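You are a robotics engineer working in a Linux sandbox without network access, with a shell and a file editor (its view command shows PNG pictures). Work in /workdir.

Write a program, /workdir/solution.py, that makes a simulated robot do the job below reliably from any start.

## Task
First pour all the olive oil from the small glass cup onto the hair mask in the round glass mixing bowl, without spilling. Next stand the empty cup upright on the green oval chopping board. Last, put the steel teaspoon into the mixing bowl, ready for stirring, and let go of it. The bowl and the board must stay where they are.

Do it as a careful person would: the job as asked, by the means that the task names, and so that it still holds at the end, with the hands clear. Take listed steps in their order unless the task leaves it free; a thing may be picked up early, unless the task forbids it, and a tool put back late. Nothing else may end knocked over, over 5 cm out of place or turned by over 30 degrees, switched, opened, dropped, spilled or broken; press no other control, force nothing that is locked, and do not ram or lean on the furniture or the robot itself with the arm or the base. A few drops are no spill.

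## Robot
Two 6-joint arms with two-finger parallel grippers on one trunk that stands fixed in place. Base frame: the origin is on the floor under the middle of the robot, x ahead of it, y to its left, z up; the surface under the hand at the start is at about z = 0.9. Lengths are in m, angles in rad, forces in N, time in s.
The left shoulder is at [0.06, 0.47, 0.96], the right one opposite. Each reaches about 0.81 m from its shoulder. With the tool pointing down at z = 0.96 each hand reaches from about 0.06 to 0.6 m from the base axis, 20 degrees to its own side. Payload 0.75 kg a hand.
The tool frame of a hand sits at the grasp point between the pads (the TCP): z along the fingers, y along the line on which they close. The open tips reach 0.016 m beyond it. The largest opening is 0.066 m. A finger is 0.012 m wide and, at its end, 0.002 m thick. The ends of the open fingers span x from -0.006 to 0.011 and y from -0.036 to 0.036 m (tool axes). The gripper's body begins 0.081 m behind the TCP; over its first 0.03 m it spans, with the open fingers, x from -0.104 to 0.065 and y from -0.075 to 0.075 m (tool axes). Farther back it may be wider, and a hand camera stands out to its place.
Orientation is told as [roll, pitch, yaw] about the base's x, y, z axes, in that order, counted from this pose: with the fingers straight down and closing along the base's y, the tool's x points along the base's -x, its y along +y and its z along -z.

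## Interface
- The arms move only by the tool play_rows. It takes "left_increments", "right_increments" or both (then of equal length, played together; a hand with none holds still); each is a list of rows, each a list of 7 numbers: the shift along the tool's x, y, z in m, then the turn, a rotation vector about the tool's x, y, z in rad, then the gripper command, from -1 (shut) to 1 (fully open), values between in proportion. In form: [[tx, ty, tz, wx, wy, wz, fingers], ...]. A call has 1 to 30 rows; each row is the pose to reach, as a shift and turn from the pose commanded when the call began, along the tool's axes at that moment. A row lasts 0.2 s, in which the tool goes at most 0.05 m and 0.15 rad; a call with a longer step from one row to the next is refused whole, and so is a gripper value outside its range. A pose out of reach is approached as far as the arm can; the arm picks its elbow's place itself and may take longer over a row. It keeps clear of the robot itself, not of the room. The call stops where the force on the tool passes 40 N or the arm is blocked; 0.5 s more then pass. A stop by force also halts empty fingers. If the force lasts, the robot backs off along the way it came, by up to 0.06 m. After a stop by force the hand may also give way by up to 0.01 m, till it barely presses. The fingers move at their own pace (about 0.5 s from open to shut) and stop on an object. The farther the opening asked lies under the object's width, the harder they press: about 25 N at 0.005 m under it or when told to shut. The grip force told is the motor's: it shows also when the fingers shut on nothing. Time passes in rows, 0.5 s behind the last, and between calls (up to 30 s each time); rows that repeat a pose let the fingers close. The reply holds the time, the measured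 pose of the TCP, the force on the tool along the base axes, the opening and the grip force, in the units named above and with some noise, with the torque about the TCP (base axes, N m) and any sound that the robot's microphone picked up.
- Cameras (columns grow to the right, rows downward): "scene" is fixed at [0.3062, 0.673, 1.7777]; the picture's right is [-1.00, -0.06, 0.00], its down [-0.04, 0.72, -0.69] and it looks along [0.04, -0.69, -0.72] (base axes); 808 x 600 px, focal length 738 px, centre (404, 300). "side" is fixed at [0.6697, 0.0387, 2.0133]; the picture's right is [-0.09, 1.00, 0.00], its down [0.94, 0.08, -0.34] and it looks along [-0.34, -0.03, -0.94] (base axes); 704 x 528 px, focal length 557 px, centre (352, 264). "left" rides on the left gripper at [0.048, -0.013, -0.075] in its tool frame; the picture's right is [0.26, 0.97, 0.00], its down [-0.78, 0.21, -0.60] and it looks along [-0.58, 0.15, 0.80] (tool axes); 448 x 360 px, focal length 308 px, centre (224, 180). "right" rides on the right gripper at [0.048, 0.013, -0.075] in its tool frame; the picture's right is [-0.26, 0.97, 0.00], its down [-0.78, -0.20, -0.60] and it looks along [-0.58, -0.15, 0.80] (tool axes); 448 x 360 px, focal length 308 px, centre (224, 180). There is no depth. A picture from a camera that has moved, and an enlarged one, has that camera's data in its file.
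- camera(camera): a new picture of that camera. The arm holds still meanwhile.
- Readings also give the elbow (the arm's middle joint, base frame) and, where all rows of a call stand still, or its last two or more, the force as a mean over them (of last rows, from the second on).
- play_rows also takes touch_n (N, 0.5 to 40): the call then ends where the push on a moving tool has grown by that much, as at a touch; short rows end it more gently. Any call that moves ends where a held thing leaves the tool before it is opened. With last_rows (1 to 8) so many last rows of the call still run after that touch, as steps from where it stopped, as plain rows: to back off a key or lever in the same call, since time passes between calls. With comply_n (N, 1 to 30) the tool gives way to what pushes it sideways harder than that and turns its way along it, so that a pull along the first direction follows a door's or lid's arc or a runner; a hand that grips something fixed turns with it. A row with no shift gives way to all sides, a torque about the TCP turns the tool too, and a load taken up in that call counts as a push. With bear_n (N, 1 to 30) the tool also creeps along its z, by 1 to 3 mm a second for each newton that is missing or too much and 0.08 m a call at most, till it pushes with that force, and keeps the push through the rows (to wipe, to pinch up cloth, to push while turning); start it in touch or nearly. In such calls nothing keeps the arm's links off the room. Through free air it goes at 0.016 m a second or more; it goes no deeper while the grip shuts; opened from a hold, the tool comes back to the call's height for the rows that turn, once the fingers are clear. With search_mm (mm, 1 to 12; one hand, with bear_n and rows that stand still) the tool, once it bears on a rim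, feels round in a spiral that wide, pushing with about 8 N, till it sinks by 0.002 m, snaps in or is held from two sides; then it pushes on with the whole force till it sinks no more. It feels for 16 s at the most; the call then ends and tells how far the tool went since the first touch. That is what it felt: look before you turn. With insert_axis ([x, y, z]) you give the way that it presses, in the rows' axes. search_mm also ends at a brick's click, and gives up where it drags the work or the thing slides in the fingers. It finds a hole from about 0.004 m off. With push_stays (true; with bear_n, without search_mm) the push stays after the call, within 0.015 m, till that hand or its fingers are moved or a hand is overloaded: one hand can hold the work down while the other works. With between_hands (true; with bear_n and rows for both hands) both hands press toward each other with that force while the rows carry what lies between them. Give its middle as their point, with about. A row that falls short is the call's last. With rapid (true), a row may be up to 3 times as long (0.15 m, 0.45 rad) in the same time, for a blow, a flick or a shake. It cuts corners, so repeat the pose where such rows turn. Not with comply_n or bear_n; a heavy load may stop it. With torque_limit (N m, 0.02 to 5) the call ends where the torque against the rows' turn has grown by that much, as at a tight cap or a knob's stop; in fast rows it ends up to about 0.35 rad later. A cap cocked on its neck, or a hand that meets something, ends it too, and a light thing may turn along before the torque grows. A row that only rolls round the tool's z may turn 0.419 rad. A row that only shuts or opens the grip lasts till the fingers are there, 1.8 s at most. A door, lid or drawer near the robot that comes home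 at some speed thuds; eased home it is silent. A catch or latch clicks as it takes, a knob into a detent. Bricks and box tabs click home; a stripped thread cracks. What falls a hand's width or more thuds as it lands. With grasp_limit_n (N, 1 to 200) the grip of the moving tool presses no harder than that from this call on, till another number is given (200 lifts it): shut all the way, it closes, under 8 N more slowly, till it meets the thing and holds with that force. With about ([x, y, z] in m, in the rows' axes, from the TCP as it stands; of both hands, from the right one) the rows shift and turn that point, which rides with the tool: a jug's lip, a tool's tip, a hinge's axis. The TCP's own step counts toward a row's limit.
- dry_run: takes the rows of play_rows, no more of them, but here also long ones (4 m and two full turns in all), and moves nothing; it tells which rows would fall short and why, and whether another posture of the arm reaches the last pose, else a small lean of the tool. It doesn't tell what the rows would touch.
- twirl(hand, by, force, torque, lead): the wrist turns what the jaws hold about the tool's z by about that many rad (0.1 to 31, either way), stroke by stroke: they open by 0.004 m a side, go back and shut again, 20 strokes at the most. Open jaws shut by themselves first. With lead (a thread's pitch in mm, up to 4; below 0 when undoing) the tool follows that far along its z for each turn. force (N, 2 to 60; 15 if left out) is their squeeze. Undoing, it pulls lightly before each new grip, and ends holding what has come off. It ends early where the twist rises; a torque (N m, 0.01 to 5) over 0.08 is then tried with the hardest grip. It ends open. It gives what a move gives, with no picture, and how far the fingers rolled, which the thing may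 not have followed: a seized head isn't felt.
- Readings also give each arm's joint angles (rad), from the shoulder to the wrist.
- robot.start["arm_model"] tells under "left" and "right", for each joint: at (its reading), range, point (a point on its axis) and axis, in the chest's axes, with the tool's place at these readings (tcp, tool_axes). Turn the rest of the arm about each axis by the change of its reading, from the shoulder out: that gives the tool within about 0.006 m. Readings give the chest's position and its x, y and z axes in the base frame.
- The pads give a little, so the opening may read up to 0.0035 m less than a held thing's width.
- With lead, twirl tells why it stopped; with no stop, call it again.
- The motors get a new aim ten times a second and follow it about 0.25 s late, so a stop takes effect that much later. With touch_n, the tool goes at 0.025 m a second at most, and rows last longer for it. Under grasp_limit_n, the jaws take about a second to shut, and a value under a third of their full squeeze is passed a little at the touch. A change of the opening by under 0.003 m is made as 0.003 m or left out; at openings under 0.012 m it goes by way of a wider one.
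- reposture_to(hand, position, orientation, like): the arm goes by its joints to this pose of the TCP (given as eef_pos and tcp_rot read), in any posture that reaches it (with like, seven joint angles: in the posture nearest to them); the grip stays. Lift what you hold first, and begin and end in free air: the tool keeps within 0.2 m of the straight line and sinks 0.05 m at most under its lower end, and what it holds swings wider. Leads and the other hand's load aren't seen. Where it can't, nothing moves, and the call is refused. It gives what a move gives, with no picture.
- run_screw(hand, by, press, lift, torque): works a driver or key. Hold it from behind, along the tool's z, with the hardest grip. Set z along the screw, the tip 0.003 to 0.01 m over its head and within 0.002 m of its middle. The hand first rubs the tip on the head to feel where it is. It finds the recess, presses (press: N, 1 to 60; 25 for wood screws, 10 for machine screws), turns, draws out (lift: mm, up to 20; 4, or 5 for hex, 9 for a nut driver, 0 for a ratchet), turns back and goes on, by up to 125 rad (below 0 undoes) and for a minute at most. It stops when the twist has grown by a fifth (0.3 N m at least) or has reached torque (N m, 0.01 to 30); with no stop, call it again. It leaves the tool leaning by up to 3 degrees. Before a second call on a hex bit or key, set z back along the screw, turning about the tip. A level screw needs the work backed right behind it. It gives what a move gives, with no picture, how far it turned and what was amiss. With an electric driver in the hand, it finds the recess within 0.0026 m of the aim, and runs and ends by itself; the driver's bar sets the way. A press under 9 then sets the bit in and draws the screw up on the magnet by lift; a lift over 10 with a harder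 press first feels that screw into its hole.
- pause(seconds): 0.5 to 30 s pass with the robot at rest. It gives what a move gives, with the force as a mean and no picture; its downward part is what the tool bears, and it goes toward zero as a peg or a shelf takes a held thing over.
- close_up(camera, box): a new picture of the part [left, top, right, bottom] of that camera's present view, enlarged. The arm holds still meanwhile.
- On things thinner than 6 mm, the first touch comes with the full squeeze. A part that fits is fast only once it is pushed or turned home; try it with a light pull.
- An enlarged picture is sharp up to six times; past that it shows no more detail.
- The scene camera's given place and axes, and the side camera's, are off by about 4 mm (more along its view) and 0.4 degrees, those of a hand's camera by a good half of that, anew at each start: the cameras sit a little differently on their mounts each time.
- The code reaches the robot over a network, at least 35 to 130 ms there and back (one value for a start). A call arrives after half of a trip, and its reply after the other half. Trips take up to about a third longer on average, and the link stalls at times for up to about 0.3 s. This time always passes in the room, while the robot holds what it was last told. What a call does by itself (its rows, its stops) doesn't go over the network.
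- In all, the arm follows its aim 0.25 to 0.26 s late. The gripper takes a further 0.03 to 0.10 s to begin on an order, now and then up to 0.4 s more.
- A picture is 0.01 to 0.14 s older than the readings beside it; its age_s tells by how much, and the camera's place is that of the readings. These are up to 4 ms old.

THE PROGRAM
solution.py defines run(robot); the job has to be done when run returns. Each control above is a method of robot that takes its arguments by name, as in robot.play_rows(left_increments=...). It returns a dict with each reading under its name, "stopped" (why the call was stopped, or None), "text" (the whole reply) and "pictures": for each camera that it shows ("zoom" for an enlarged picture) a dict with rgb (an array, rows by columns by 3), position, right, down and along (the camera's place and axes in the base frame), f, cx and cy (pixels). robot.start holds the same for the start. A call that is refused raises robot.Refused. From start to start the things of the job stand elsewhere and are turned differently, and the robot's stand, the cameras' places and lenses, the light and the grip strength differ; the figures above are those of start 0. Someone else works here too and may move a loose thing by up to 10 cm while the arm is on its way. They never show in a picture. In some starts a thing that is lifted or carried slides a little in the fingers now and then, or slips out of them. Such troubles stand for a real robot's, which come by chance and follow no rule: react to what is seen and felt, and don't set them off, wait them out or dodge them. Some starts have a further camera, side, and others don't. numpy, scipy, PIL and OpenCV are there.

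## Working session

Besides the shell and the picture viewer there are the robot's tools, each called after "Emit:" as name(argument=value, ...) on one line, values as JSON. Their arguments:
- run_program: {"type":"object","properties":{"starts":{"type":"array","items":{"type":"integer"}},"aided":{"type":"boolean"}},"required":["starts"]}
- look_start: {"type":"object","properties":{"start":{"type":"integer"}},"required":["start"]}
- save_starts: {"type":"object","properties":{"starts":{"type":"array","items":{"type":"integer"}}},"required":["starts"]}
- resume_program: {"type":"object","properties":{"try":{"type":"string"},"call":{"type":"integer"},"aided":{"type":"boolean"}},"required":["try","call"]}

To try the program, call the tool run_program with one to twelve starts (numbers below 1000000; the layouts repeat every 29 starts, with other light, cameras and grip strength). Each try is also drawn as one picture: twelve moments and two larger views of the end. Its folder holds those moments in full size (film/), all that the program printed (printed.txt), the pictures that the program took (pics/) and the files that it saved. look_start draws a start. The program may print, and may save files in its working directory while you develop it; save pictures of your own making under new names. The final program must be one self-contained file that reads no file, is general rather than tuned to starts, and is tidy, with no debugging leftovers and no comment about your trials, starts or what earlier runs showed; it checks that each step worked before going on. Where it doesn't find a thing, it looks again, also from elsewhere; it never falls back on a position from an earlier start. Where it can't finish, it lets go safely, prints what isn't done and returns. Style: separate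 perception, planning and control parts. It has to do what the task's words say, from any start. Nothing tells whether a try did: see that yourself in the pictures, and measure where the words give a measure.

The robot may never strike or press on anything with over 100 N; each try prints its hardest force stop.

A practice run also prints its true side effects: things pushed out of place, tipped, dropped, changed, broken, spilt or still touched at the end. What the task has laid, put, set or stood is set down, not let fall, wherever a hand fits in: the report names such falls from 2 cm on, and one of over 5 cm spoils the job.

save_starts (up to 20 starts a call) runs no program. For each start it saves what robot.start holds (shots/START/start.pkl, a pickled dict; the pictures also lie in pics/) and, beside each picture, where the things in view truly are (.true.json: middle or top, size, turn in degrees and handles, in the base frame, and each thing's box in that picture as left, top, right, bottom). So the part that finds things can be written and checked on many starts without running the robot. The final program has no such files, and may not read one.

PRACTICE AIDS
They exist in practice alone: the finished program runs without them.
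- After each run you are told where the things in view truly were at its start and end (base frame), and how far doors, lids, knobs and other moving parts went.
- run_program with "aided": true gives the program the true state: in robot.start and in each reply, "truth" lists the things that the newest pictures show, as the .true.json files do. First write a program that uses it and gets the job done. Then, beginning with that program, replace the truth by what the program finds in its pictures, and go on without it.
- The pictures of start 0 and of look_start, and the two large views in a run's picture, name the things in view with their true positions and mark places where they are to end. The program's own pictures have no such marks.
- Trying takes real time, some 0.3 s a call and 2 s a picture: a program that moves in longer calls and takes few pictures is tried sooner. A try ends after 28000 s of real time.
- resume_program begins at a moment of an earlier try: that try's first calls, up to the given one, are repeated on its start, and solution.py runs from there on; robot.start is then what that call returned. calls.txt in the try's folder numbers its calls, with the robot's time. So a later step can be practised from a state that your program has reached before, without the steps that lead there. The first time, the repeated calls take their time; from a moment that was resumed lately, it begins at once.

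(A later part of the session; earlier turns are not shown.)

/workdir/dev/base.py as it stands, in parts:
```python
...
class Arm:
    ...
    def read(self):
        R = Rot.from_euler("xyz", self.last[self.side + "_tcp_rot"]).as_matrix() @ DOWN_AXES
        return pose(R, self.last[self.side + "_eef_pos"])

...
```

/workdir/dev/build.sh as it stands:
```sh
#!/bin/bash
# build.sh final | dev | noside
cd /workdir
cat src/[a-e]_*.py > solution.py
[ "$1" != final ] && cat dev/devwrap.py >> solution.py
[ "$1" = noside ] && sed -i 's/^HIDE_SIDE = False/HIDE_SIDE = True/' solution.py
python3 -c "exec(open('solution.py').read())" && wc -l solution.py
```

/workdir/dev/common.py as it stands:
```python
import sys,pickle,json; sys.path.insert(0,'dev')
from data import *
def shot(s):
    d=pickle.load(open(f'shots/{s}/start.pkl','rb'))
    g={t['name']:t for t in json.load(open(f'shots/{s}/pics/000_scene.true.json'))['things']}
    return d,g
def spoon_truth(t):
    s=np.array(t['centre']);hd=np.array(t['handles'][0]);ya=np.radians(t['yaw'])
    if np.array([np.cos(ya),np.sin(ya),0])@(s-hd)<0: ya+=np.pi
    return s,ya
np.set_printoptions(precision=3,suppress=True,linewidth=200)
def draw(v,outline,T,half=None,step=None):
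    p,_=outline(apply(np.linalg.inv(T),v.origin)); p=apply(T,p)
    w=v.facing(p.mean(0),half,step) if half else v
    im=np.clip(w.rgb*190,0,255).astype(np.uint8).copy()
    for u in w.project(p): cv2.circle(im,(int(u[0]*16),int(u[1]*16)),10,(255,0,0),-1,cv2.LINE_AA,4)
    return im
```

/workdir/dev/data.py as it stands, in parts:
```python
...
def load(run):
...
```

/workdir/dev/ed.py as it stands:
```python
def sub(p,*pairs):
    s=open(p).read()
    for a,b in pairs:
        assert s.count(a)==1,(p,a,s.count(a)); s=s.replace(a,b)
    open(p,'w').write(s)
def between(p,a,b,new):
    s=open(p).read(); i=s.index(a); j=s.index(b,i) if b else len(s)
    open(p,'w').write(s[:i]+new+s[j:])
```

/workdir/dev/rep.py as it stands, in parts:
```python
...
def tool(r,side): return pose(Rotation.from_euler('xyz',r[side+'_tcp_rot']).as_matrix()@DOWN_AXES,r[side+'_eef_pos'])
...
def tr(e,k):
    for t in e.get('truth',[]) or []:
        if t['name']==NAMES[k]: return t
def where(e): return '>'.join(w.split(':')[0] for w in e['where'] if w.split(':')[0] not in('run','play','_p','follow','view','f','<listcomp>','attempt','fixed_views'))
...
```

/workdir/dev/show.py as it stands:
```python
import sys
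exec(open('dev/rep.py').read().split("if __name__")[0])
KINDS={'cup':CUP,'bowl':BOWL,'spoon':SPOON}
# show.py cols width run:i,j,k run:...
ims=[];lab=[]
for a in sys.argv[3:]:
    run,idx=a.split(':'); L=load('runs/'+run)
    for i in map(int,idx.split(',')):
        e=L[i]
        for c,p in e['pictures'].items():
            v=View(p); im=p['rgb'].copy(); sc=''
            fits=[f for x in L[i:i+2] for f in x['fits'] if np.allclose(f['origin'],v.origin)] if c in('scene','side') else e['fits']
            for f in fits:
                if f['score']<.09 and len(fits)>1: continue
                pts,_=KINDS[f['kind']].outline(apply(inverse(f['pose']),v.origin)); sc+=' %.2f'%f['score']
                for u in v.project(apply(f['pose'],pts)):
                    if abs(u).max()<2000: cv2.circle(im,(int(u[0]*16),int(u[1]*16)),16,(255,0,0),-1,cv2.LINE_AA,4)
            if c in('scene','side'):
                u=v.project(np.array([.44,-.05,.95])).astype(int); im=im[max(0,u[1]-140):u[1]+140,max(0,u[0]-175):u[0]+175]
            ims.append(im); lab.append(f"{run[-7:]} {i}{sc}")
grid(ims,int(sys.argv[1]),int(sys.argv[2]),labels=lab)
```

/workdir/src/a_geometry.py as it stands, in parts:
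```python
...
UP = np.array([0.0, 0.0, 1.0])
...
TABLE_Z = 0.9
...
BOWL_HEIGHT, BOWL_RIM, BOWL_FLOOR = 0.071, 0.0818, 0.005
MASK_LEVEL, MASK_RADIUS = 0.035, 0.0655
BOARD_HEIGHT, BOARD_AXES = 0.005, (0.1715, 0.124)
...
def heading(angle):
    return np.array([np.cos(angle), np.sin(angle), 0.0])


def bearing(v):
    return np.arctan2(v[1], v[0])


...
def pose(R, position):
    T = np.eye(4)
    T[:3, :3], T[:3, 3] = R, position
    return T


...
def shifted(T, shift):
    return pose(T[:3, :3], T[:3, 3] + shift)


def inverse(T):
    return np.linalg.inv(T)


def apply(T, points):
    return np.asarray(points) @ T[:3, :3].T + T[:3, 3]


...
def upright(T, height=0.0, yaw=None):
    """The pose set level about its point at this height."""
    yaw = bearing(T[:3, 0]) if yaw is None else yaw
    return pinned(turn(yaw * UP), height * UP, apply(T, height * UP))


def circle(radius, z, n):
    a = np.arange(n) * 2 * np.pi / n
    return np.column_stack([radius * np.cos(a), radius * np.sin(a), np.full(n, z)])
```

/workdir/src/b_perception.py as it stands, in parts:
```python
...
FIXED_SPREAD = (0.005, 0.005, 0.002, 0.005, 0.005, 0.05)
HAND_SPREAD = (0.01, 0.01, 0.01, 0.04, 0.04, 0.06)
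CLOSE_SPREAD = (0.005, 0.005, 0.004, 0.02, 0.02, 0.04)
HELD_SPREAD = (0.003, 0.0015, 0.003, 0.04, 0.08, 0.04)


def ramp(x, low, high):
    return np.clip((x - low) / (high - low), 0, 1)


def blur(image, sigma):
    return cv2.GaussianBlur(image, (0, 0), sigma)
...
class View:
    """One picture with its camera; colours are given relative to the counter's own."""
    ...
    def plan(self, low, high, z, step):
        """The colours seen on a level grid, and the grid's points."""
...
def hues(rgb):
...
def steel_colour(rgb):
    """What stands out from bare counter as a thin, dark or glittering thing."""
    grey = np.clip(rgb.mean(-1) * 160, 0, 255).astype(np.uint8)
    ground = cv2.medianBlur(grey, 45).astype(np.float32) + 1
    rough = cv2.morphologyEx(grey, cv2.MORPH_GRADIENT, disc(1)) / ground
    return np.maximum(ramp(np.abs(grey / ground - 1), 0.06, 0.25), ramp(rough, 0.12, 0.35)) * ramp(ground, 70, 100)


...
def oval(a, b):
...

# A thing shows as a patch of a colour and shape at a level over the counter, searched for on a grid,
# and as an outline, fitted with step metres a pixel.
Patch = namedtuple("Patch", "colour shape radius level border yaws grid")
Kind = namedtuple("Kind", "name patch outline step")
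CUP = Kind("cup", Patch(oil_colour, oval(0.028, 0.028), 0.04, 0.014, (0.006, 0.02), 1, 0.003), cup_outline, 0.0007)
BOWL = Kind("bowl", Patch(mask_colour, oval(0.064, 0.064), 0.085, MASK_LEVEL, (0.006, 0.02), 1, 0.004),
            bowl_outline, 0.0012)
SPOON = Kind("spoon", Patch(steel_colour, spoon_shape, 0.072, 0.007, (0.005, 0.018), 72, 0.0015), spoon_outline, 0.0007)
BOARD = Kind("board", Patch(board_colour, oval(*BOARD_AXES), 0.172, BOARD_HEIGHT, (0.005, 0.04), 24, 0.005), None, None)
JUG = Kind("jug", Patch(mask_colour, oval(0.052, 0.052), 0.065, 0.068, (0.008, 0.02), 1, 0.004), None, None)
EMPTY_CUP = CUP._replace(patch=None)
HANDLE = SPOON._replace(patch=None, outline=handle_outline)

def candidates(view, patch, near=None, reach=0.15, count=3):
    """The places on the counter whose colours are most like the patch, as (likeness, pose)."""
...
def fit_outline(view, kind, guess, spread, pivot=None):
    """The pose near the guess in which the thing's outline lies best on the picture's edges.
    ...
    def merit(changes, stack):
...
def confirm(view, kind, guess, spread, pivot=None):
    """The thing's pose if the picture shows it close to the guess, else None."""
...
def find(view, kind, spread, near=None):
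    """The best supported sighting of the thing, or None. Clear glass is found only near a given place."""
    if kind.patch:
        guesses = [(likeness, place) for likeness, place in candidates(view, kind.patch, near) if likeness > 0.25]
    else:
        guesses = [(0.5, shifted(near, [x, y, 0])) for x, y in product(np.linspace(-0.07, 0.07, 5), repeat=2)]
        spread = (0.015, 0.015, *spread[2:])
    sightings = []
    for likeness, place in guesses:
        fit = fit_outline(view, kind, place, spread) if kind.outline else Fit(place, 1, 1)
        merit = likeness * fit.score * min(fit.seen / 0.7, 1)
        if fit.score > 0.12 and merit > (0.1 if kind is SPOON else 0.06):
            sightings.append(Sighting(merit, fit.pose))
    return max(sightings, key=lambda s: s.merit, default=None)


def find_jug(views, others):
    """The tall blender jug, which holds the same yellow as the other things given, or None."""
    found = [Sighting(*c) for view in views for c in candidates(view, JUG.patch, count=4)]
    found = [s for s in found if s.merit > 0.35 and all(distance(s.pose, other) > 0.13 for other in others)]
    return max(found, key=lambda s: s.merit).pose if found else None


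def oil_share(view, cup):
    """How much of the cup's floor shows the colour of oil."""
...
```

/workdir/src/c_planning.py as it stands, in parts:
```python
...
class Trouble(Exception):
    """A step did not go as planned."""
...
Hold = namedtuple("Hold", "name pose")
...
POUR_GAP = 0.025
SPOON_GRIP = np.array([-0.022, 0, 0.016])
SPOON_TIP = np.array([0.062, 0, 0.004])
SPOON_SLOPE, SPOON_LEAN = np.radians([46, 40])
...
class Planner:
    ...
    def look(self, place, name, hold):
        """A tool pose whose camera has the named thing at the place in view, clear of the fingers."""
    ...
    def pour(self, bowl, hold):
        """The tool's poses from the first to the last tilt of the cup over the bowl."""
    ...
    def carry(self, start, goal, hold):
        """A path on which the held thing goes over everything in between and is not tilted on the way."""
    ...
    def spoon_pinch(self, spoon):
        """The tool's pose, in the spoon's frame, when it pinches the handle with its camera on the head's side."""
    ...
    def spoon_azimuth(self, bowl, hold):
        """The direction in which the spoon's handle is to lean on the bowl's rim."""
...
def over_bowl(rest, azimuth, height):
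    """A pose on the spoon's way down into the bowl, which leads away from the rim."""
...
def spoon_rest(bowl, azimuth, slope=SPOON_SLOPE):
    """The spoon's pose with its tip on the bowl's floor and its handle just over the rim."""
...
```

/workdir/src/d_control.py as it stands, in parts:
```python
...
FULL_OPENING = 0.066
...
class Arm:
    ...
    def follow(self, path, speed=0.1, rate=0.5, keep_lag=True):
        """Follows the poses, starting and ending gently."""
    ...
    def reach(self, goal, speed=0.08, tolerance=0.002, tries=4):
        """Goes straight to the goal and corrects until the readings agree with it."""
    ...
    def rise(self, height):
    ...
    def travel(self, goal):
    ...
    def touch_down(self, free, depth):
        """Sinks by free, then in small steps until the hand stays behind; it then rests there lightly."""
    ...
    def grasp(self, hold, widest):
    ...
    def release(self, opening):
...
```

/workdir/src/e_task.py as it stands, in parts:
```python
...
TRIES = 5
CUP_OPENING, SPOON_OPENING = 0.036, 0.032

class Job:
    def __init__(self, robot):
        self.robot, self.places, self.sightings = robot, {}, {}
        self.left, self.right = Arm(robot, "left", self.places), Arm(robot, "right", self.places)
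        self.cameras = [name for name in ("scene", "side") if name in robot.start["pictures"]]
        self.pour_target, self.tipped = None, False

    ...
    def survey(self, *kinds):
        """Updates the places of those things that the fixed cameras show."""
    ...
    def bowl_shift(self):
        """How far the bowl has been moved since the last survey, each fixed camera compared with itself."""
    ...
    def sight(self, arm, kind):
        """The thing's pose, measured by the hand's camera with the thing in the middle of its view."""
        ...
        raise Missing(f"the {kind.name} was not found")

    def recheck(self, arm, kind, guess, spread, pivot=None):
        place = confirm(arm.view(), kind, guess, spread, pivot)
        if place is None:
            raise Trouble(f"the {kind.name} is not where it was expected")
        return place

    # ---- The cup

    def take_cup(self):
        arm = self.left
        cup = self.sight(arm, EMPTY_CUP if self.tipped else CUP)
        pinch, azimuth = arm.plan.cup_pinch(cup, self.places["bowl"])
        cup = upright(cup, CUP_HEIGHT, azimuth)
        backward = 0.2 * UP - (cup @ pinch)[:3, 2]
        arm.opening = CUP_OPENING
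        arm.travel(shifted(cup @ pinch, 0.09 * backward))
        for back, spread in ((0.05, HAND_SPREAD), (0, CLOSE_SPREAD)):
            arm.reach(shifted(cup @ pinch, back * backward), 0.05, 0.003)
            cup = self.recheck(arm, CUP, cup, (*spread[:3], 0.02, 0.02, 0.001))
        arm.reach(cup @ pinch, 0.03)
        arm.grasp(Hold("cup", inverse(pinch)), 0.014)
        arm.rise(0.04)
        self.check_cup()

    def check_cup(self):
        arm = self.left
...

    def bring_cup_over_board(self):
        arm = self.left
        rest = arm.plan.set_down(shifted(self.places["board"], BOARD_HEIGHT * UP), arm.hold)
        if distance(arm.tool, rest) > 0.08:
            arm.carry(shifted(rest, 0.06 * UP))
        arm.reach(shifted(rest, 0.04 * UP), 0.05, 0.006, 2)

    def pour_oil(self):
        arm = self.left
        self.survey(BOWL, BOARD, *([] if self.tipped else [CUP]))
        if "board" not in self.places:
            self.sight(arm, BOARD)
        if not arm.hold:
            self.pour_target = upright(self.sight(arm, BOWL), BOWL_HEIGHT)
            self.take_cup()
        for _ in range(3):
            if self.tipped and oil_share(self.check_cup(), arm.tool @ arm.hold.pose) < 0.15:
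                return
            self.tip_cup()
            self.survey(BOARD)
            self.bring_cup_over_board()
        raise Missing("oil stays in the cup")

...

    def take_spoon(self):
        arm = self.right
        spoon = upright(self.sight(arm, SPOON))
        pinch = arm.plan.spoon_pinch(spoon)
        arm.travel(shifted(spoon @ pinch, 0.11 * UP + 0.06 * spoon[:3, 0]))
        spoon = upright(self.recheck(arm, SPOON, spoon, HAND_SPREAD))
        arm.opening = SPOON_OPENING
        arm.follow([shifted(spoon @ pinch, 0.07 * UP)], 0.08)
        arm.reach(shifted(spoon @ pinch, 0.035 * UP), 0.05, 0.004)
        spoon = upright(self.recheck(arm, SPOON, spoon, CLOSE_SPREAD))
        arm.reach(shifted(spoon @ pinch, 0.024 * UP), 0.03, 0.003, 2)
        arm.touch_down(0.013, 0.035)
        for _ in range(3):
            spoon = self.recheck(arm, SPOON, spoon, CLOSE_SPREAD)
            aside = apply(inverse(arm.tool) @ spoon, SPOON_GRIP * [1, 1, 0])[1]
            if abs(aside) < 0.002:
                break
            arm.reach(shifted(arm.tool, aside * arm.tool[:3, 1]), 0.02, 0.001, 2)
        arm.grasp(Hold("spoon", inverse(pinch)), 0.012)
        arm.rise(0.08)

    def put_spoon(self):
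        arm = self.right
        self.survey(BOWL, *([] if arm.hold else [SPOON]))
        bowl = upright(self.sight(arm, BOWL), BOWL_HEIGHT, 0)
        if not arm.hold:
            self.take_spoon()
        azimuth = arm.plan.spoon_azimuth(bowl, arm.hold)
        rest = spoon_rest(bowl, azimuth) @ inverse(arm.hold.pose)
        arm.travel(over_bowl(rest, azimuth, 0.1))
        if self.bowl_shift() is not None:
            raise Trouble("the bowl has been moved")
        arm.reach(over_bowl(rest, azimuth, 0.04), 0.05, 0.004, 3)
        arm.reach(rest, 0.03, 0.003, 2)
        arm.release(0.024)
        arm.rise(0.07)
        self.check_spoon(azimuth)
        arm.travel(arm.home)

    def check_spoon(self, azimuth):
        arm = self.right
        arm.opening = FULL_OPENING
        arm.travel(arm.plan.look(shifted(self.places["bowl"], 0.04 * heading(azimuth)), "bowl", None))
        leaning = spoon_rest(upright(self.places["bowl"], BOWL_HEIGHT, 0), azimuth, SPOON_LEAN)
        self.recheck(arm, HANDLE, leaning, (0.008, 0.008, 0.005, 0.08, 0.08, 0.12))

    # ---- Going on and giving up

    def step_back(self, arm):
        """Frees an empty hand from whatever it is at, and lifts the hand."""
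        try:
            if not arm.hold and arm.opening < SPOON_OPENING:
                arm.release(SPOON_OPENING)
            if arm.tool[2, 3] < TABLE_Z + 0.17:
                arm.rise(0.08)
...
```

View /workdir/dev/t.png

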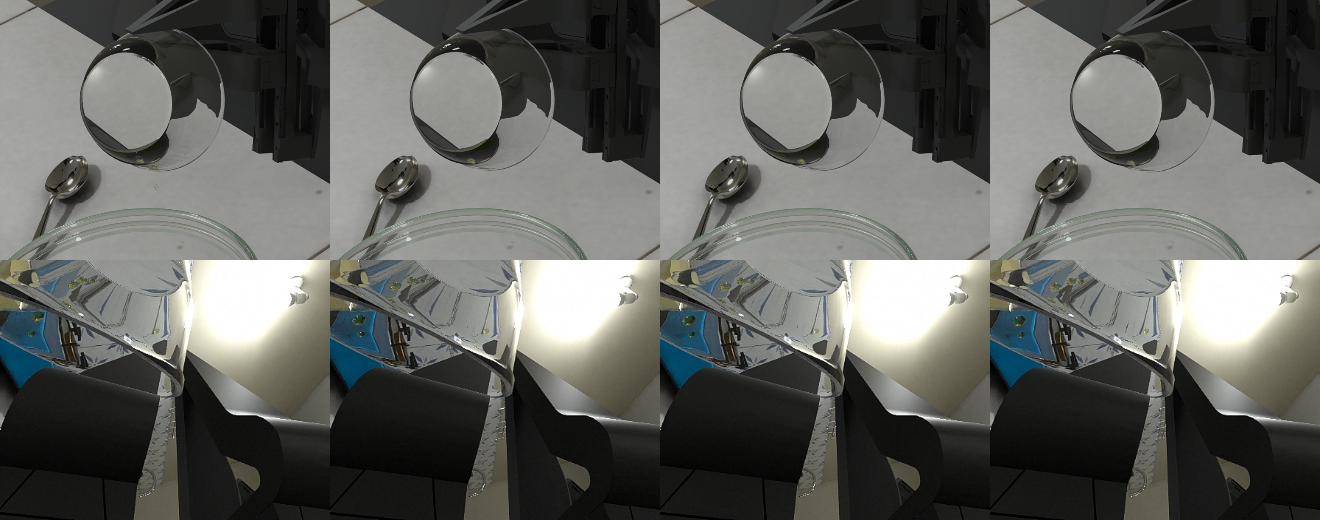

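```bash
cd /workdir; cat > /tmp/p2.py <<'E'
exec(open('dev/ed.py').read())
sub('src/a_geometry.py',
("def circle(radius","""def on_counter(T):
    return pose(upright(T)[:3, :3], [*T[:2, 3], TABLE_Z])


def circle(radius"""))
sub('src/b_perception.py',
("""CLOSE_SPREAD = (0.005, 0.005, 0.004, 0.02, 0.02, 0.04)
HELD_SPREAD = (0.003, 0.0015, 0.003, 0.04, 0.08, 0.04)
""","""CLOSE_SPREAD = (0.005, 0.005, 0.004, 0.02, 0.02, 0.04)
FLAT_SPREAD = (0.007, 0.007, 0.002, 0.03, 0.03, 0.05)
LEANING_SPREAD = (0.008, 0.008, 0.005, 0.08, 0.08, 0.12)
HELD_SPREAD = (0.004, 0.0015, 0.003, 0.05, 0.12, 0.04)
"""),
("""    return np.maximum(ramp(np.abs(grey / ground - 1), 0.06, 0.25), ramp(rough, 0.12, 0.35)) * ramp(ground, 70, 100)
""","""    bare = ramp(ground, 70, 100) * ramp(blur(np.abs(np.minimum(hues(rgb)[1], 2) - 1), 6), 0.22, 0.12)
    return np.maximum(ramp(np.abs(grey / ground - 1), 0.06, 0.25), ramp(rough, 0.12, 0.35)) * bare
"""),
("def find_jug(","""def shows_handle(view, guesses):
    \"\"\"Whether the spoon's handle shows close to one of these poses of the spoon.\"\"\"
    fits = (fit_outline(view, HANDLE, guess, LEANING_SPREAD) for guess in guesses)
    return any(fit.score > 0.22 and fit.seen > 0.6 for fit in fits)


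def find_jug("""))
E
python3 /tmp/p2.py; cat > dev/t_sp2.py <<'E'
import sys,glob,os
exec(open('dev/rep.py').read().split("if __name__")[0])
T=[];F=[]
for pat in sys.argv[1:]:
  for d in sorted(glob.glob('runs/'+pat)):
    L=load(d); s=None
    for i,e in enumerate(L):
        s=tr(e,'spoon') or s
        if 'take_spoon>sight' in where(e) and e['pictures'] and e['kw'].get('camera')=='right':
            v=View(e['pictures']['right']); near=pose(np.eye(3),[*e['fits'][0]['guess'][:2,3],.9]) if e['fits'] else None
            if near is None: continue
            for lk,g in candidates(v,SPOON.patch,near):
                if lk<.2: continue
                f=fit_outline(v,SPOON,g,HAND_SPREAD); true=s['tilt']<30 and np.linalg.norm(f.pose[:2,3]-s['centre'][:2])<.03
                (T if true else F).append((lk*f.score*min(f.seen/.7,1),lk,f.score,d[5:],i))
print('true',len(T)); [print('  %.3f %.2f %.2f %s %d'%t) for t in sorted(T)[:5]]
print('false',len(F)); [print('  %.3f %.2f %.2f %s %d'%t) for t in sorted(F)[::-1][:6]]
E
python3 dev/t_sp2.py '009*' '010*'; cat dev/t_find.py
```

```text
true 20
  0.134 0.66 0.20 010_start11 65
  0.143 0.67 0.21 010_start21 80
  0.160 0.72 0.22 010_start19 65
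  0.164 0.80 0.21 010_start18 65
  0.165 0.75 0.22 010_start21 67
false 130
  0.115 0.51 0.23 009_start9 65
  0.098 0.45 0.22 010_start13 63
  0.097 0.54 0.18 010_start22 193
  0.093 0.53 0.18 010_start22 135
  0.092 0.48 0.19 010_start22 166
  0.090 0.48 0.19 010_start22 137
for f in 'a_geometry b_perception'.split(): exec(open(f'src/{f}.py').read())
exec(open('dev/common.py').read())
names={'cup':'small glass cup','bowl':'glass mixing bowl','board':'oval chopping board','spoon':'teaspoon'}
for s in range(0,40):
    d,g=shot(s); out=f'{s}'
    for cam in ['scene','side']:
        v=[View(d['pictures'][cam])]
        for kind in (BOWL,CUP,SPOON,BOARD):
            p=find(v,kind,FIXED_SPREAD)
            out+=' none' if p is None else ' %4.0f'%(1000*np.linalg.norm(p[:2,3]-g[names[kind.name]]['centre'][:2]))
            if kind is SPOON and p is not None and np.cos(bearing(p[:,0])-spoon_truth(g['teaspoon'])[1])<.95: out+='YAW'
        j=find_jug(v,pose(np.eye(3),[*g['glass mixing bowl']['centre'][:2],.9]))
        out+=' jug '+('none' if j is None else str((1000*(j[:2,3]-g['oval chopping board']['centre'][:2]-[.213,-.455])).round()))+' |'
    print(out)
```

```bash
cd /workdir; python3 dev/show.py 3 448 009_start9:65 010_start13:63 010_start22:193,135,137 010_start11:65
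```

```text
(no output)
```

View /workdir/dev/t.png

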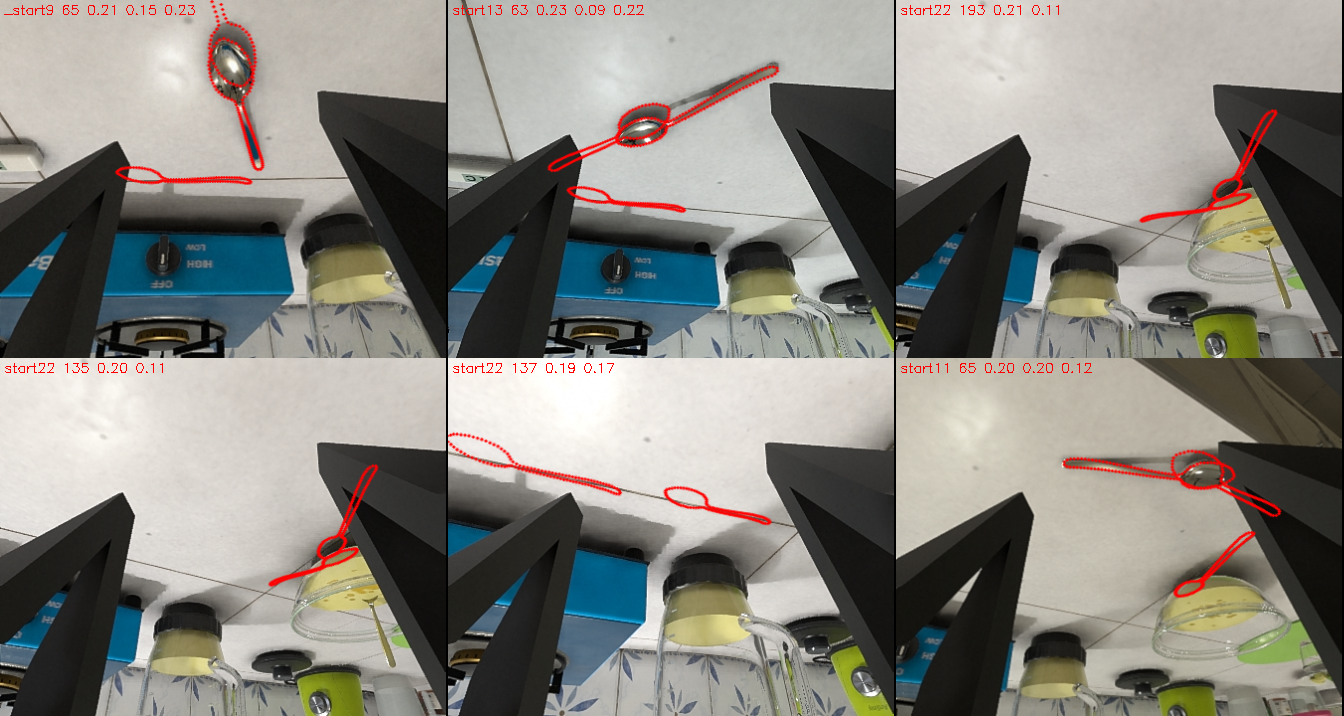

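```bash
cd /workdir; cat > /tmp/p3.py <<'E'
exec(open('dev/ed.py').read())
between('src/b_perception.py','# A thing shows as a patch','EMPTY_CUP =','''# A thing shows as a patch of a colour and shape at a level over the counter, searched for on a grid,
# and as an outline, fitted with step metres a pixel. A sighting counts if it has the least merit.
Patch = namedtuple("Patch", "colour shape radius level border yaws grid")
Kind = namedtuple("Kind", "name patch outline step least", defaults=(None, None, 0.06))
CUP = Kind("cup", Patch(oil_colour, oval(0.028, 0.028), 0.04, 0.014, (0.006, 0.02), 1, 0.003), cup_outline, 0.0007)
BOWL = Kind("bowl", Patch(mask_colour, oval(0.064, 0.064), 0.085, MASK_LEVEL, (0.006, 0.02), 1, 0.004),
            bowl_outline, 0.0012)
SPOON = Kind("spoon", Patch(steel_colour, spoon_shape, 0.072, 0.007, (0.005, 0.018), 72, 0.0015),
             spoon_outline, 0.0007, 0.105)
BOARD = Kind("board", Patch(board_colour, oval(*BOARD_AXES), 0.172, BOARD_HEIGHT, (0.005, 0.04), 24, 0.005))
JUG = Kind("jug", Patch(mask_colour, oval(0.052, 0.052), 0.065, 0.068, (0.008, 0.02), 1, 0.004))
''')
sub('src/b_perception.py',("merit > (0.1 if kind is SPOON else 0.06)","merit > kind.least"))
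E
python3 /tmp/p3.py; cat > dev/t_find.py <<'E'
import sys
for f in 'a_geometry b_perception'.split(): exec(open(f'src/{f}.py').read())
exec(open('dev/common.py').read())
names={'cup':'small glass cup','bowl':'glass mixing bowl','board':'oval chopping board','spoon':'teaspoon'}
for s in map(int,sys.argv[1:]):
    d,g=shot(s); out=f'{s}'; P={}
    vs={cam:View(d['pictures'][cam]) for cam in ['scene','side'] if cam in d['pictures']}
    for cam,v in vs.items():
        for kind in (BOWL,CUP,SPOON,BOARD):
            p=find(v,kind,FIXED_SPREAD)
            out+=' none' if p is None else ' %.0f/%.2f'%(1000*np.linalg.norm(p.pose[:2,3]-g[names[kind.name]]['centre'][:2]),p.merit)
            if kind is SPOON and p is not None and np.cos(bearing(p.pose[:,0])-spoon_truth(g['teaspoon'])[1])<.95: out+='YAW'
        j=find_jug([v],[pose(np.eye(3),[*g[n]['centre'][:2],.9]) for n in ('glass mixing bowl','small glass cup')])
        out+=' jug '+('none' if j is None else '%d'%(1000*np.linalg.norm(j[:2,3]-g['oval chopping board']['centre'][:2]-[.191,-.455])))+' |'
    print(out,flush=True)
E
(python3 dev/t_find.py $(seq 0 19) > /tmp/a.txt &  python3 dev/t_find.py $(seq 20 39) > /tmp/b.txt; wait); cat /tmp/a.txt /tmp/b.txt
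```

```text
0 15/0.14 14/0.12 17/0.18 14/0.63 jug 46 | 3/0.16 4/0.20 2/0.23 8/0.98 jug 25 |
1 8/0.18 9/0.23 10/0.21 12/0.98 jug 13 | 10/0.15 10/0.13 10/0.19 10/0.98 jug 38 |
2 7/0.16 8/0.14 5/0.24 15/0.97 jug 20 | 2/0.18 2/0.17 3/0.20 5/0.98 jug 32 |
3 7/0.14 10/0.13 7/0.14 10/0.98 jug 36 | 8/0.17 7/0.21 8/0.24 3/0.87 jug 32 |
4 9/0.09 8/0.18 11/0.21 5/0.71 jug 28 | 6/0.17 6/0.21 7/0.22 8/0.98 jug 24 |
5 17/0.16 13/0.14 19/0.14 9/0.74 jug 29 | 0/0.19 1/0.21 1/0.28 6/0.97 jug 27 |
6 2/0.17 3/0.15 1/0.18 2/0.98 jug none | 5/0.19 4/0.20 6/0.20 5/0.98 jug 20 |
7 4/0.19 6/0.21 6/0.25 3/0.77 jug 30 | 4/0.19 3/0.24 5/0.21 3/0.98 jug 25 |
8 6/0.14 7/0.07 4/0.18 6/0.98 jug 26 | 0/0.17 1/0.16 0/0.17 5/0.97 jug 26 |
9 1/0.13 4/0.08 3/0.20 2/0.98 jug 22 | 3/0.19 3/0.17 3/0.17 5/0.97 jug 26 |
10 8/0.12 8/0.12 4/0.22 10/0.98 jug 21 | 2/0.19 2/0.24 1/0.29 2/0.98 jug 24 |
11 3/0.15 3/0.14 4/0.15 3/0.89 jug 33 | 6/0.18 7/0.20 6/0.15 10/0.97 jug 26 |
12 9/0.15 10/0.14 8/0.24 13/0.98 jug 15 | 3/0.20 3/0.18 4/0.22 3/0.98 jug 30 |
13 2/0.12 3/0.10 2/0.19 3/0.98 jug 24 | 5/0.18 4/0.23 6/0.25 2/0.97 jug 28 |
14 10/0.15 8/0.17 none 7/0.79 jug 15 | 7/0.17 8/0.21 7/0.26 8/0.98 jug 18 |
15 8/0.11 8/0.18 9/0.21 6/0.94 jug 36 | 3/0.17 4/0.16 2/0.19 6/0.92 jug 25 |
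16 9/0.15 11/0.13 10/0.17 9/0.98 jug 16 | 5/0.18 4/0.21 5/0.23 7/0.84 jug 23 |
17 5/0.15 5/0.13 7/0.22 5/0.94 jug 17 | 6/0.14 5/0.13 5/0.19 6/0.98 jug 20 |
18 7/0.14 10/0.11 6/0.24 10/0.98 jug 20 | 9/0.19 8/0.23 9/0.17 9/0.89 jug 20 |
19 13/0.14 10/0.16 13/0.17 9/0.82 jug 17 | 5/0.21 5/0.19 4/0.21 8/0.98 jug 32 |
20 15/0.17 10/0.17 18/0.18 6/0.74 jug 28 | 0/0.15 0/0.20 2/0.23 2/0.98 jug 29 |
21 9/0.07 9/0.14 8/0.23 8/0.98 jug 32 | 4/0.16 4/0.20 4/0.21 5/0.98 jug 20 |
22 12/0.14 14/0.07 9/0.15 17/0.94 jug 16 | 1/0.16 1/0.15 2/0.21 2/0.98 jug 21 |
23 9/0.13 9/0.14 6/0.25 13/0.96 jug 24 | 4/0.17 4/0.23 3/0.26 6/0.98 jug none |
24 10/0.11 7/0.16 11/0.16 5/0.74 jug 18 | 2/0.19 2/0.22 1/0.28 6/0.98 jug none |
25 8/0.14 7/0.11 9/0.21 10/0.97 jug 20 | 7/0.19 7/0.24 7/0.26 9/0.84 jug 24 |
26 16/0.17 13/0.17 18/0.14 17/0.83 jug 38 | 2/0.15 3/0.17 1/0.21 6/0.98 jug 20 |
27 4/0.15 4/0.13 5/0.21 3/0.98 jug 20 | 3/0.16 2/0.14 6/0.27 2/0.98 jug 26 |
28 4/0.17 5/0.15 9/0.18 5/0.77 jug 32 | 3/0.16 2/0.14 3/0.18 3/0.97 jug 30 |
29 18/0.12 18/0.11 19/0.17 18/0.45 jug 23 | 6/0.19 5/0.19 6/0.25 7/0.98 jug 20 |
30 3/0.18 4/0.19 2/0.17 6/0.98 jug 22 | 2/0.17 2/0.16 3/0.18 2/0.98 jug 28 |
31 12/0.18 8/0.20 11/0.18 9/0.78 jug 25 | 3/0.18 2/0.13 4/0.14 2/0.97 jug 25 |
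32 9/0.15 9/0.12 7/0.14 12/0.85 jug 18 | 4/0.17 5/0.21 5/0.28 6/0.97 jug 16 |
33 7/0.20 4/0.21 7/0.22 5/0.77 jug 28 | 3/0.18 4/0.20 3/0.26 6/0.98 jug 32 |
34 3/0.13 4/0.16 2/0.15 3/0.63 jug 46 | 5/0.16 4/0.16 4/0.27 6/0.97 jug 29 |
35 5/0.15 6/0.12 5/0.25 6/0.83 jug 33 | 4/0.16 4/0.22 2/0.20 6/0.97 jug 29 |
36 13/0.07 14/0.16 14/0.24 14/0.84 jug 61 | 3/0.16 3/0.16 4/0.20 3/0.94 jug 30 |
37 10/0.14 8/0.12 12/0.21 6/0.87 jug 27 | 6/0.18 6/0.18 6/0.30 8/0.97 jug 38 |
38 11/0.14 12/0.11 9/0.25 13/0.98 jug 14 | 3/0.16 2/0.19 2/0.18 3/0.98 jug 30 |
39 6/0.15 8/0.14 5/0.25 13/0.97 jug 25 | 5/0.17 5/0.14 6/0.26 5/0.98 jug 23 |
```

```bash
cd /workdir; cat > dev/t_held.py <<'E'
import sys,glob,os
exec(open('dev/rep.py').read().split("if __name__")[0])
R=[]
for pat in sys.argv[1:]:
  for d in sorted(glob.glob('runs/'+pat)):
    L=load(d); k=0
    for i,e in enumerate(L):
        if 'check_cup' in where(e) and e['fits']:
            p=[x for x in L[:i] if 'side' in x][-1]; s=tr(p,'cup'); f=e['fits'][0]; T=tool(p,'left'); v=View(e['pictures']['left'])
            row=[k]; k+=1
            for P in [f['guess']]+[fit_outline(v,CUP,f['guess'],sp,T).pose for sp in [(0.004, 0.0015, 0.003, 0.05, 0.12, 0.04),(0.003, 0.001, 0.002, 0.03, 0.1, 0.02)]]:
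                row+=[*(1000*(apply(P,[0,0,.0255])-s['centre'])),np.degrees(np.arccos(P[2,2]))-s['tilt']]
            R.append(row)
R=np.array(R)
for k in range(3):
    r=R[R[:,0]==k,1:]; print(k,'mean',r.mean(0).round(1),'\n  sd  ',r.std(0).round(1),'\n  max ',abs(r).max(0).round(1))
E
python3 dev/t_held.py '009*' '010*'
```

```text
0 mean [ 1.8 -0.7 -1.  -0.1  6.1 -2.5 -3.2  3.7  4.1 -2.2 -0.4  1.9] 
  sd   [2.1 3.  4.5 2.7 4.8 4.5 6.2 4.3 3.5 4.2 5.1 2.8] 
  max  [ 5.7  6.4  8.9  7.4 10.9 10.6 14.3 14.9  9.8  9.9 10.6  7.9]
1 mean [ 1.4  0.3 -1.5 -1.7  4.5 -2.8 -3.4  0.2  2.3 -0.6 -2.3 -0.9] 
  sd   [2.6 4.  3.9 2.8 3.7 5.1 4.1 3.5 2.9 4.5 3.7 2.8] 
  max  [ 5.8  7.6  7.2  7.2 11.4 12.3 11.8  8.8  7.1  8.7  9.1  7. ]
2 mean [-0.4  1.   0.5 -5.7  4.  -2.8 -1.4  3.3  2.5 -2.5  0.2  1.3] 
  sd   [2.6 3.5 4.2 3.5 4.2 4.2 4.6 4.2 3.5 3.6 4.4 2.1] 
  max  [ 4.3  6.7  8.  10.6 10.4  7.9  9.7 13.9  8.5  7.8  9.7  5.3]
```

```bash
cd /workdir; cat > /tmp/p4.py <<'E'
exec(open('dev/ed.py').read())
sub('src/b_perception.py',
("HELD_SPREAD = (0.004, 0.0015, 0.003, 0.05, 0.12, 0.04)\n","""HELD_SPREADS = {"cup": (0.003, 0.001, 0.002, 0.03, 0.1, 0.02), "spoon": (0.005, 0.001, 0.002, 0.03, 0.15, 0.03)}\n"""))
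sub('src/c_planning.py',("SPOON_GRIP = np.array([-0.022, 0, 0.016])","SPOON_GRIP = np.array([-0.012, 0, 0.016])"))
p='src/e_task.py'
between(p,"    def recheck(self","    # ---- The cup",'''    def recheck(self, arm, kind, guess, spread):
        place = confirm(arm.view(), kind, guess, spread)
        if place is None:
            raise Trouble(f"the {kind.name} is not where it was expected")
        return place

    def check_hold(self, arm, kind):
        """Measures how the thing now lies in the fingers, as it may have slid. Gives the view."""
        view = arm.view()
        for scale in (1, 2.5):
            place = confirm(view, kind, arm.tool @ arm.hold.pose, np.multiply(scale, HELD_SPREADS[kind.name]), arm.tool)
            if place is not None:
                arm.hold = Hold(kind.name, inverse(arm.tool) @ place)
                return view
        raise Trouble(f"the {kind.name} does not show in the fingers")

''')
between(p,"        self.check_cup()\n\n    def check_cup","    def bring_cup_over_board",'''        self.check_hold(arm, CUP)

    def bring_cup_over_bowl(self):
        arm = self.left
        for _ in range(TRIES):
            arm.carry(arm.plan.pour(self.pour_target, arm.hold)[0])
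            shift = self.bowl_shift()
            if shift is None:
                return
            self.pour_target = shifted(self.pour_target, shift)
        raise Trouble("the bowl does not stay in one place")

    def tip_cup(self):
        arm = self.left
        self.check_hold(arm, CUP)
        path = arm.plan.pour(self.pour_target, arm.hold)
        arm.reach(path[0], 0.05, 0.006, 2)
        for first in range(1, len(path), 3):
            arm.follow(path[first:first + 3], rate=0.3)
        self.tipped = True
        self.robot.pause(seconds=DRIP_TIME)
        arm.rise(0.025)
        arm.follow([shifted(T, 0.01 * UP) for T in path[-2:len(path) // 3:-1]])

''')
sub(p,("CUP_OPENING, SPOON","DRIP_TIME = 4\nCUP_OPENING, SPOON"),
("""oil_share(self.check_cup(), arm.tool @ arm.hold.pose) < 0.15:
                return
            self.tip_cup()
""","""oil_share(self.check_hold(arm, CUP), arm.tool @ arm.hold.pose) < 0.15:
                return
            self.bring_cup_over_bowl()
            self.tip_cup()
"""),
("self.pour_target, self.tipped = None, False","self.pour_target, self.tipped, self.leaning = None, False, None"))
between(p,"    def take_spoon(self)","    # ---- Going on",'''    def take_spoon(self):
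        arm = self.right
        spoon = on_counter(self.sight(arm, SPOON))
        pinch = arm.plan.spoon_pinch(spoon)
        arm.travel(shifted(spoon @ pinch, 0.11 * UP + 0.05 * spoon[:3, 0]))
        spoon = on_counter(self.recheck(arm, SPOON, spoon, FLAT_SPREAD))
        arm.opening = SPOON_OPENING
        arm.follow([shifted(spoon @ pinch, 0.07 * UP)], 0.08)
        arm.reach(shifted(spoon @ pinch, 0.03 * UP), 0.05, 0.004)
        spoon = on_counter(self.recheck(arm, SPOON, spoon, FLAT_SPREAD))
        arm.reach(shifted(spoon @ pinch, 0.02 * UP), 0.03, 0.003, 2)
        arm.touch_down(0.008, 0.035)
        for _ in range(3):
            lying = inverse(arm.tool) @ self.recheck(arm, SPOON, spoon, FLAT_SPREAD)
            aside = apply(lying, SPOON_GRIP * [1, 1, 0])[1]
            if abs(aside) < 0.002:
                break
            arm.reach(shifted(arm.tool, aside * arm.tool[:3, 1]), 0.02, 0.001, 2)
        arm.grasp(Hold("spoon", inverse(pinch)), 0.012)
        arm.rise(0.08)
        self.check_hold(arm, SPOON)

    def lean_spoon(self, bowl):
        """Lets the held spoon down until its tip is on the bowl's floor, and leans it on the rim."""
        arm = self.right
        azimuth = self.leaning = arm.plan.spoon_azimuth(bowl, arm.hold)
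        arm.travel(over_bowl(spoon_rest(bowl, azimuth) @ inverse(arm.hold.pose), azimuth, 0.1))
        if self.bowl_shift() is not None:
            raise Trouble("the bowl has been moved")
        self.check_hold(arm, SPOON)
        rest = spoon_rest(bowl, azimuth) @ inverse(arm.hold.pose)
        arm.reach(over_bowl(rest, azimuth, 0.04), 0.05, 0.004, 3)
        arm.reach(rest, 0.03, 0.003, 2)
        arm.release(0.024)
        arm.rise(0.07)

    def spoon_in_bowl(self):
        """Whether the handle shows leaning on the rim, where it was to be put or anywhere else."""
        arm = self.right
        arm.opening = FULL_OPENING
        arm.travel(arm.plan.look(shifted(self.places["bowl"], 0.04 * heading(self.leaning)), "bowl", None))
        bowl, turns = upright(self.places["bowl"], BOWL_HEIGHT, 0), np.linspace(0, 2 * np.pi, 24, endpoint=False)
        return shows_handle(arm.view(), [spoon_rest(bowl, self.leaning + a, SPOON_LEAN) for a in turns])

    def put_spoon(self):
        arm = self.right
        if arm.hold or self.leaning is None or not self.spoon_in_bowl():
            self.survey(BOWL, *([] if arm.hold else [SPOON]))
            bowl = upright(self.sight(arm, BOWL), BOWL_HEIGHT, 0)
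            if not arm.hold:
                self.take_spoon()
            self.lean_spoon(bowl)
            if not self.spoon_in_bowl():
                raise Trouble("the spoon does not show in the bowl")
        arm.travel(arm.home)

''')
E
python3 /tmp/p4.py; dev/build.sh dev; cat > dev/t_h.py <<'E'
import sys,glob,os
exec(open('dev/rep.py').read().split("if __name__")[0])
T=[];F=[]
for pat in sys.argv[1:]:
  for d in sorted(glob.glob('runs/'+pat)):
    L=load(d); s=None
    for i,e in enumerate(L):
        s=tr(e,'spoon') or s
        if where(e).endswith('put_spoon>sight>look_at') and e['pictures'] and e['fits'] and i<130:
            v=View(e['pictures']['right']); bowl=upright(e['fits'][0]['pose'],BOWL_HEIGHT,0)
            fs=[fit_outline(v,HANDLE,spoon_rest(bowl,a,SPOON_LEAN),LEANING_SPREAD) for a in np.linspace(0,2*np.pi,24,endpoint=False)]
            print(d[5:],i,'in' if s['tilt']>30 else 'out',sorted([(round(f.score,2),round(f.seen,2),k) for k,f in enumerate(fs) if f.seen>.6])[::-1][:3],flush=True)
E
time python3 dev/t_h.py '010_start2*' '010_start1[1346]' | sed 's/np.float64//g'
```

```text
1077 solution.py
010_start20 60 out [(0.3, (1.0), 15), (0.3, (1.0), 14), (0.2, (1.0), 18)]
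010_start21 65 out [(0.15, (1.0), 14), (0.11, (1.0), 16), (0.1, (1.0), 15)]
010_start21 78 out [(0.16, (1.0), 14), (0.12, (1.0), 16), (0.11, (0.96), 15)]
010_start22 62 out [(0.23, (1.0), 17), (0.19, (0.93), 21), (0.18, (1.0), 16)]
010_start22 90 out [(0.21, (1.0), 16), (0.16, (1.0), 17), (0.11, (0.8), 12)]
010_start22 126 in [(0.33, (1.0), 4), (0.32, (1.0), 5), (0.32, (1.0), 3)]
010_start11 63 out [(0.27, (1.0), 16), (0.2, (0.88), 22), (0.15, (0.84), 21)]
010_start13 61 out [(0.36, (1.0), 15), (0.35, (1.0), 14), (0.21, (1.0), 16)]
010_start14 64 out [(0.21, (1.0), 21), (0.14, (0.88), 22), (0.12, (1.0), 15)]
010_start16 61 out [(0.24, (1.0), 14), (0.2, (1.0), 13), (0.18, (1.0), 16)]
real	0m27.211s
user	0m27.215s
sys	0m0.973s
```

```bash
cd /workdir; sed -i 's/for a in np.linspace(0,2\*np.pi,24,endpoint=False)/for a in .85+np.linspace(-1.25,1.25,11)/' dev/t_h.py; python3 dev/t_h.py '010*' '009_start[68]' | sed 's/np.float64//g'
```

```text
010_start11 63 out [(0.12, (0.84), 0), (0.06, (1.0), 6), (0.06, (1.0), 5)]
010_start13 61 out [(0.06, (1.0), 5), (0.05, (1.0), 7), (0.05, (1.0), 6)]
010_start14 64 out [(0.14, (0.88), 0), (0.05, (1.0), 6), (0.03, (1.0), 7)]
010_start16 61 out [(0.1, (1.0), 7), (0.06, (1.0), 6), (0.06, (1.0), 5)]
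010_start17 64 out [(0.05, (1.0), 7), (0.05, (1.0), 6), (0.05, (1.0), 5)]
010_start18 63 out [(0.11, (0.95), 0), (0.05, (1.0), 7), (0.05, (1.0), 6)]
010_start19 63 out [(0.2, (1.0), 0), (0.19, (1.0), 1), (0.07, (1.0), 2)]
010_start19 79 out [(0.23, (1.0), 0), (0.21, (1.0), 1), (0.04, (1.0), 6)]
010_start19 96 out [(0.23, (1.0), 0), (0.21, (1.0), 1), (0.11, (1.0), 2)]
010_start20 60 out [(0.18, (1.0), 8), (0.07, (1.0), 6), (0.07, (1.0), 5)]
010_start21 65 out [(0.05, (1.0), 7), (0.04, (1.0), 6), (0.03, (1.0), 8)]
010_start21 78 out [(0.06, (1.0), 6), (0.05, (1.0), 9), (0.04, (1.0), 8)]
010_start22 62 out [(0.05, (1.0), 7), (0.05, (1.0), 6), (0.04, (1.0), 5)]
010_start22 90 out [(0.06, (1.0), 6), (0.05, (1.0), 7), (0.05, (1.0), 5)]
010_start22 126 in [(0.33, (1.0), 6), (0.32, (1.0), 5), (0.31, (1.0), 7)]
009_start6 68 out [(0.07, (1.0), 5), (0.06, (1.0), 7), (0.06, (1.0), 6)]
009_start6 103 out [(0.14, (1.0), 4), (0.13, (1.0), 5)]
009_start6 113 out [(0.14, (1.0), 4)]
009_start8 61 out [(0.05, (1.0), 8), (0.05, (1.0), 6), (0.05, (1.0), 5)]
```

```bash
cd /workdir; python3 - <<'E'
exec(open('dev/ed.py').read())
sub('src/b_perception.py',("fit.score > 0.22 and","fit.score > 0.24 and"))
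sub('src/e_task.py',("""where it was to be put or anywhere else.""","""about where it was to be put."""),
("np.linspace(0, 2 * np.pi, 24, endpoint=False)","(0, 0.25, -0.25, 0.5, -0.5, 0.75, -0.75)"))
E
dev/build.sh noside
```

```text
1077 solution.py
```

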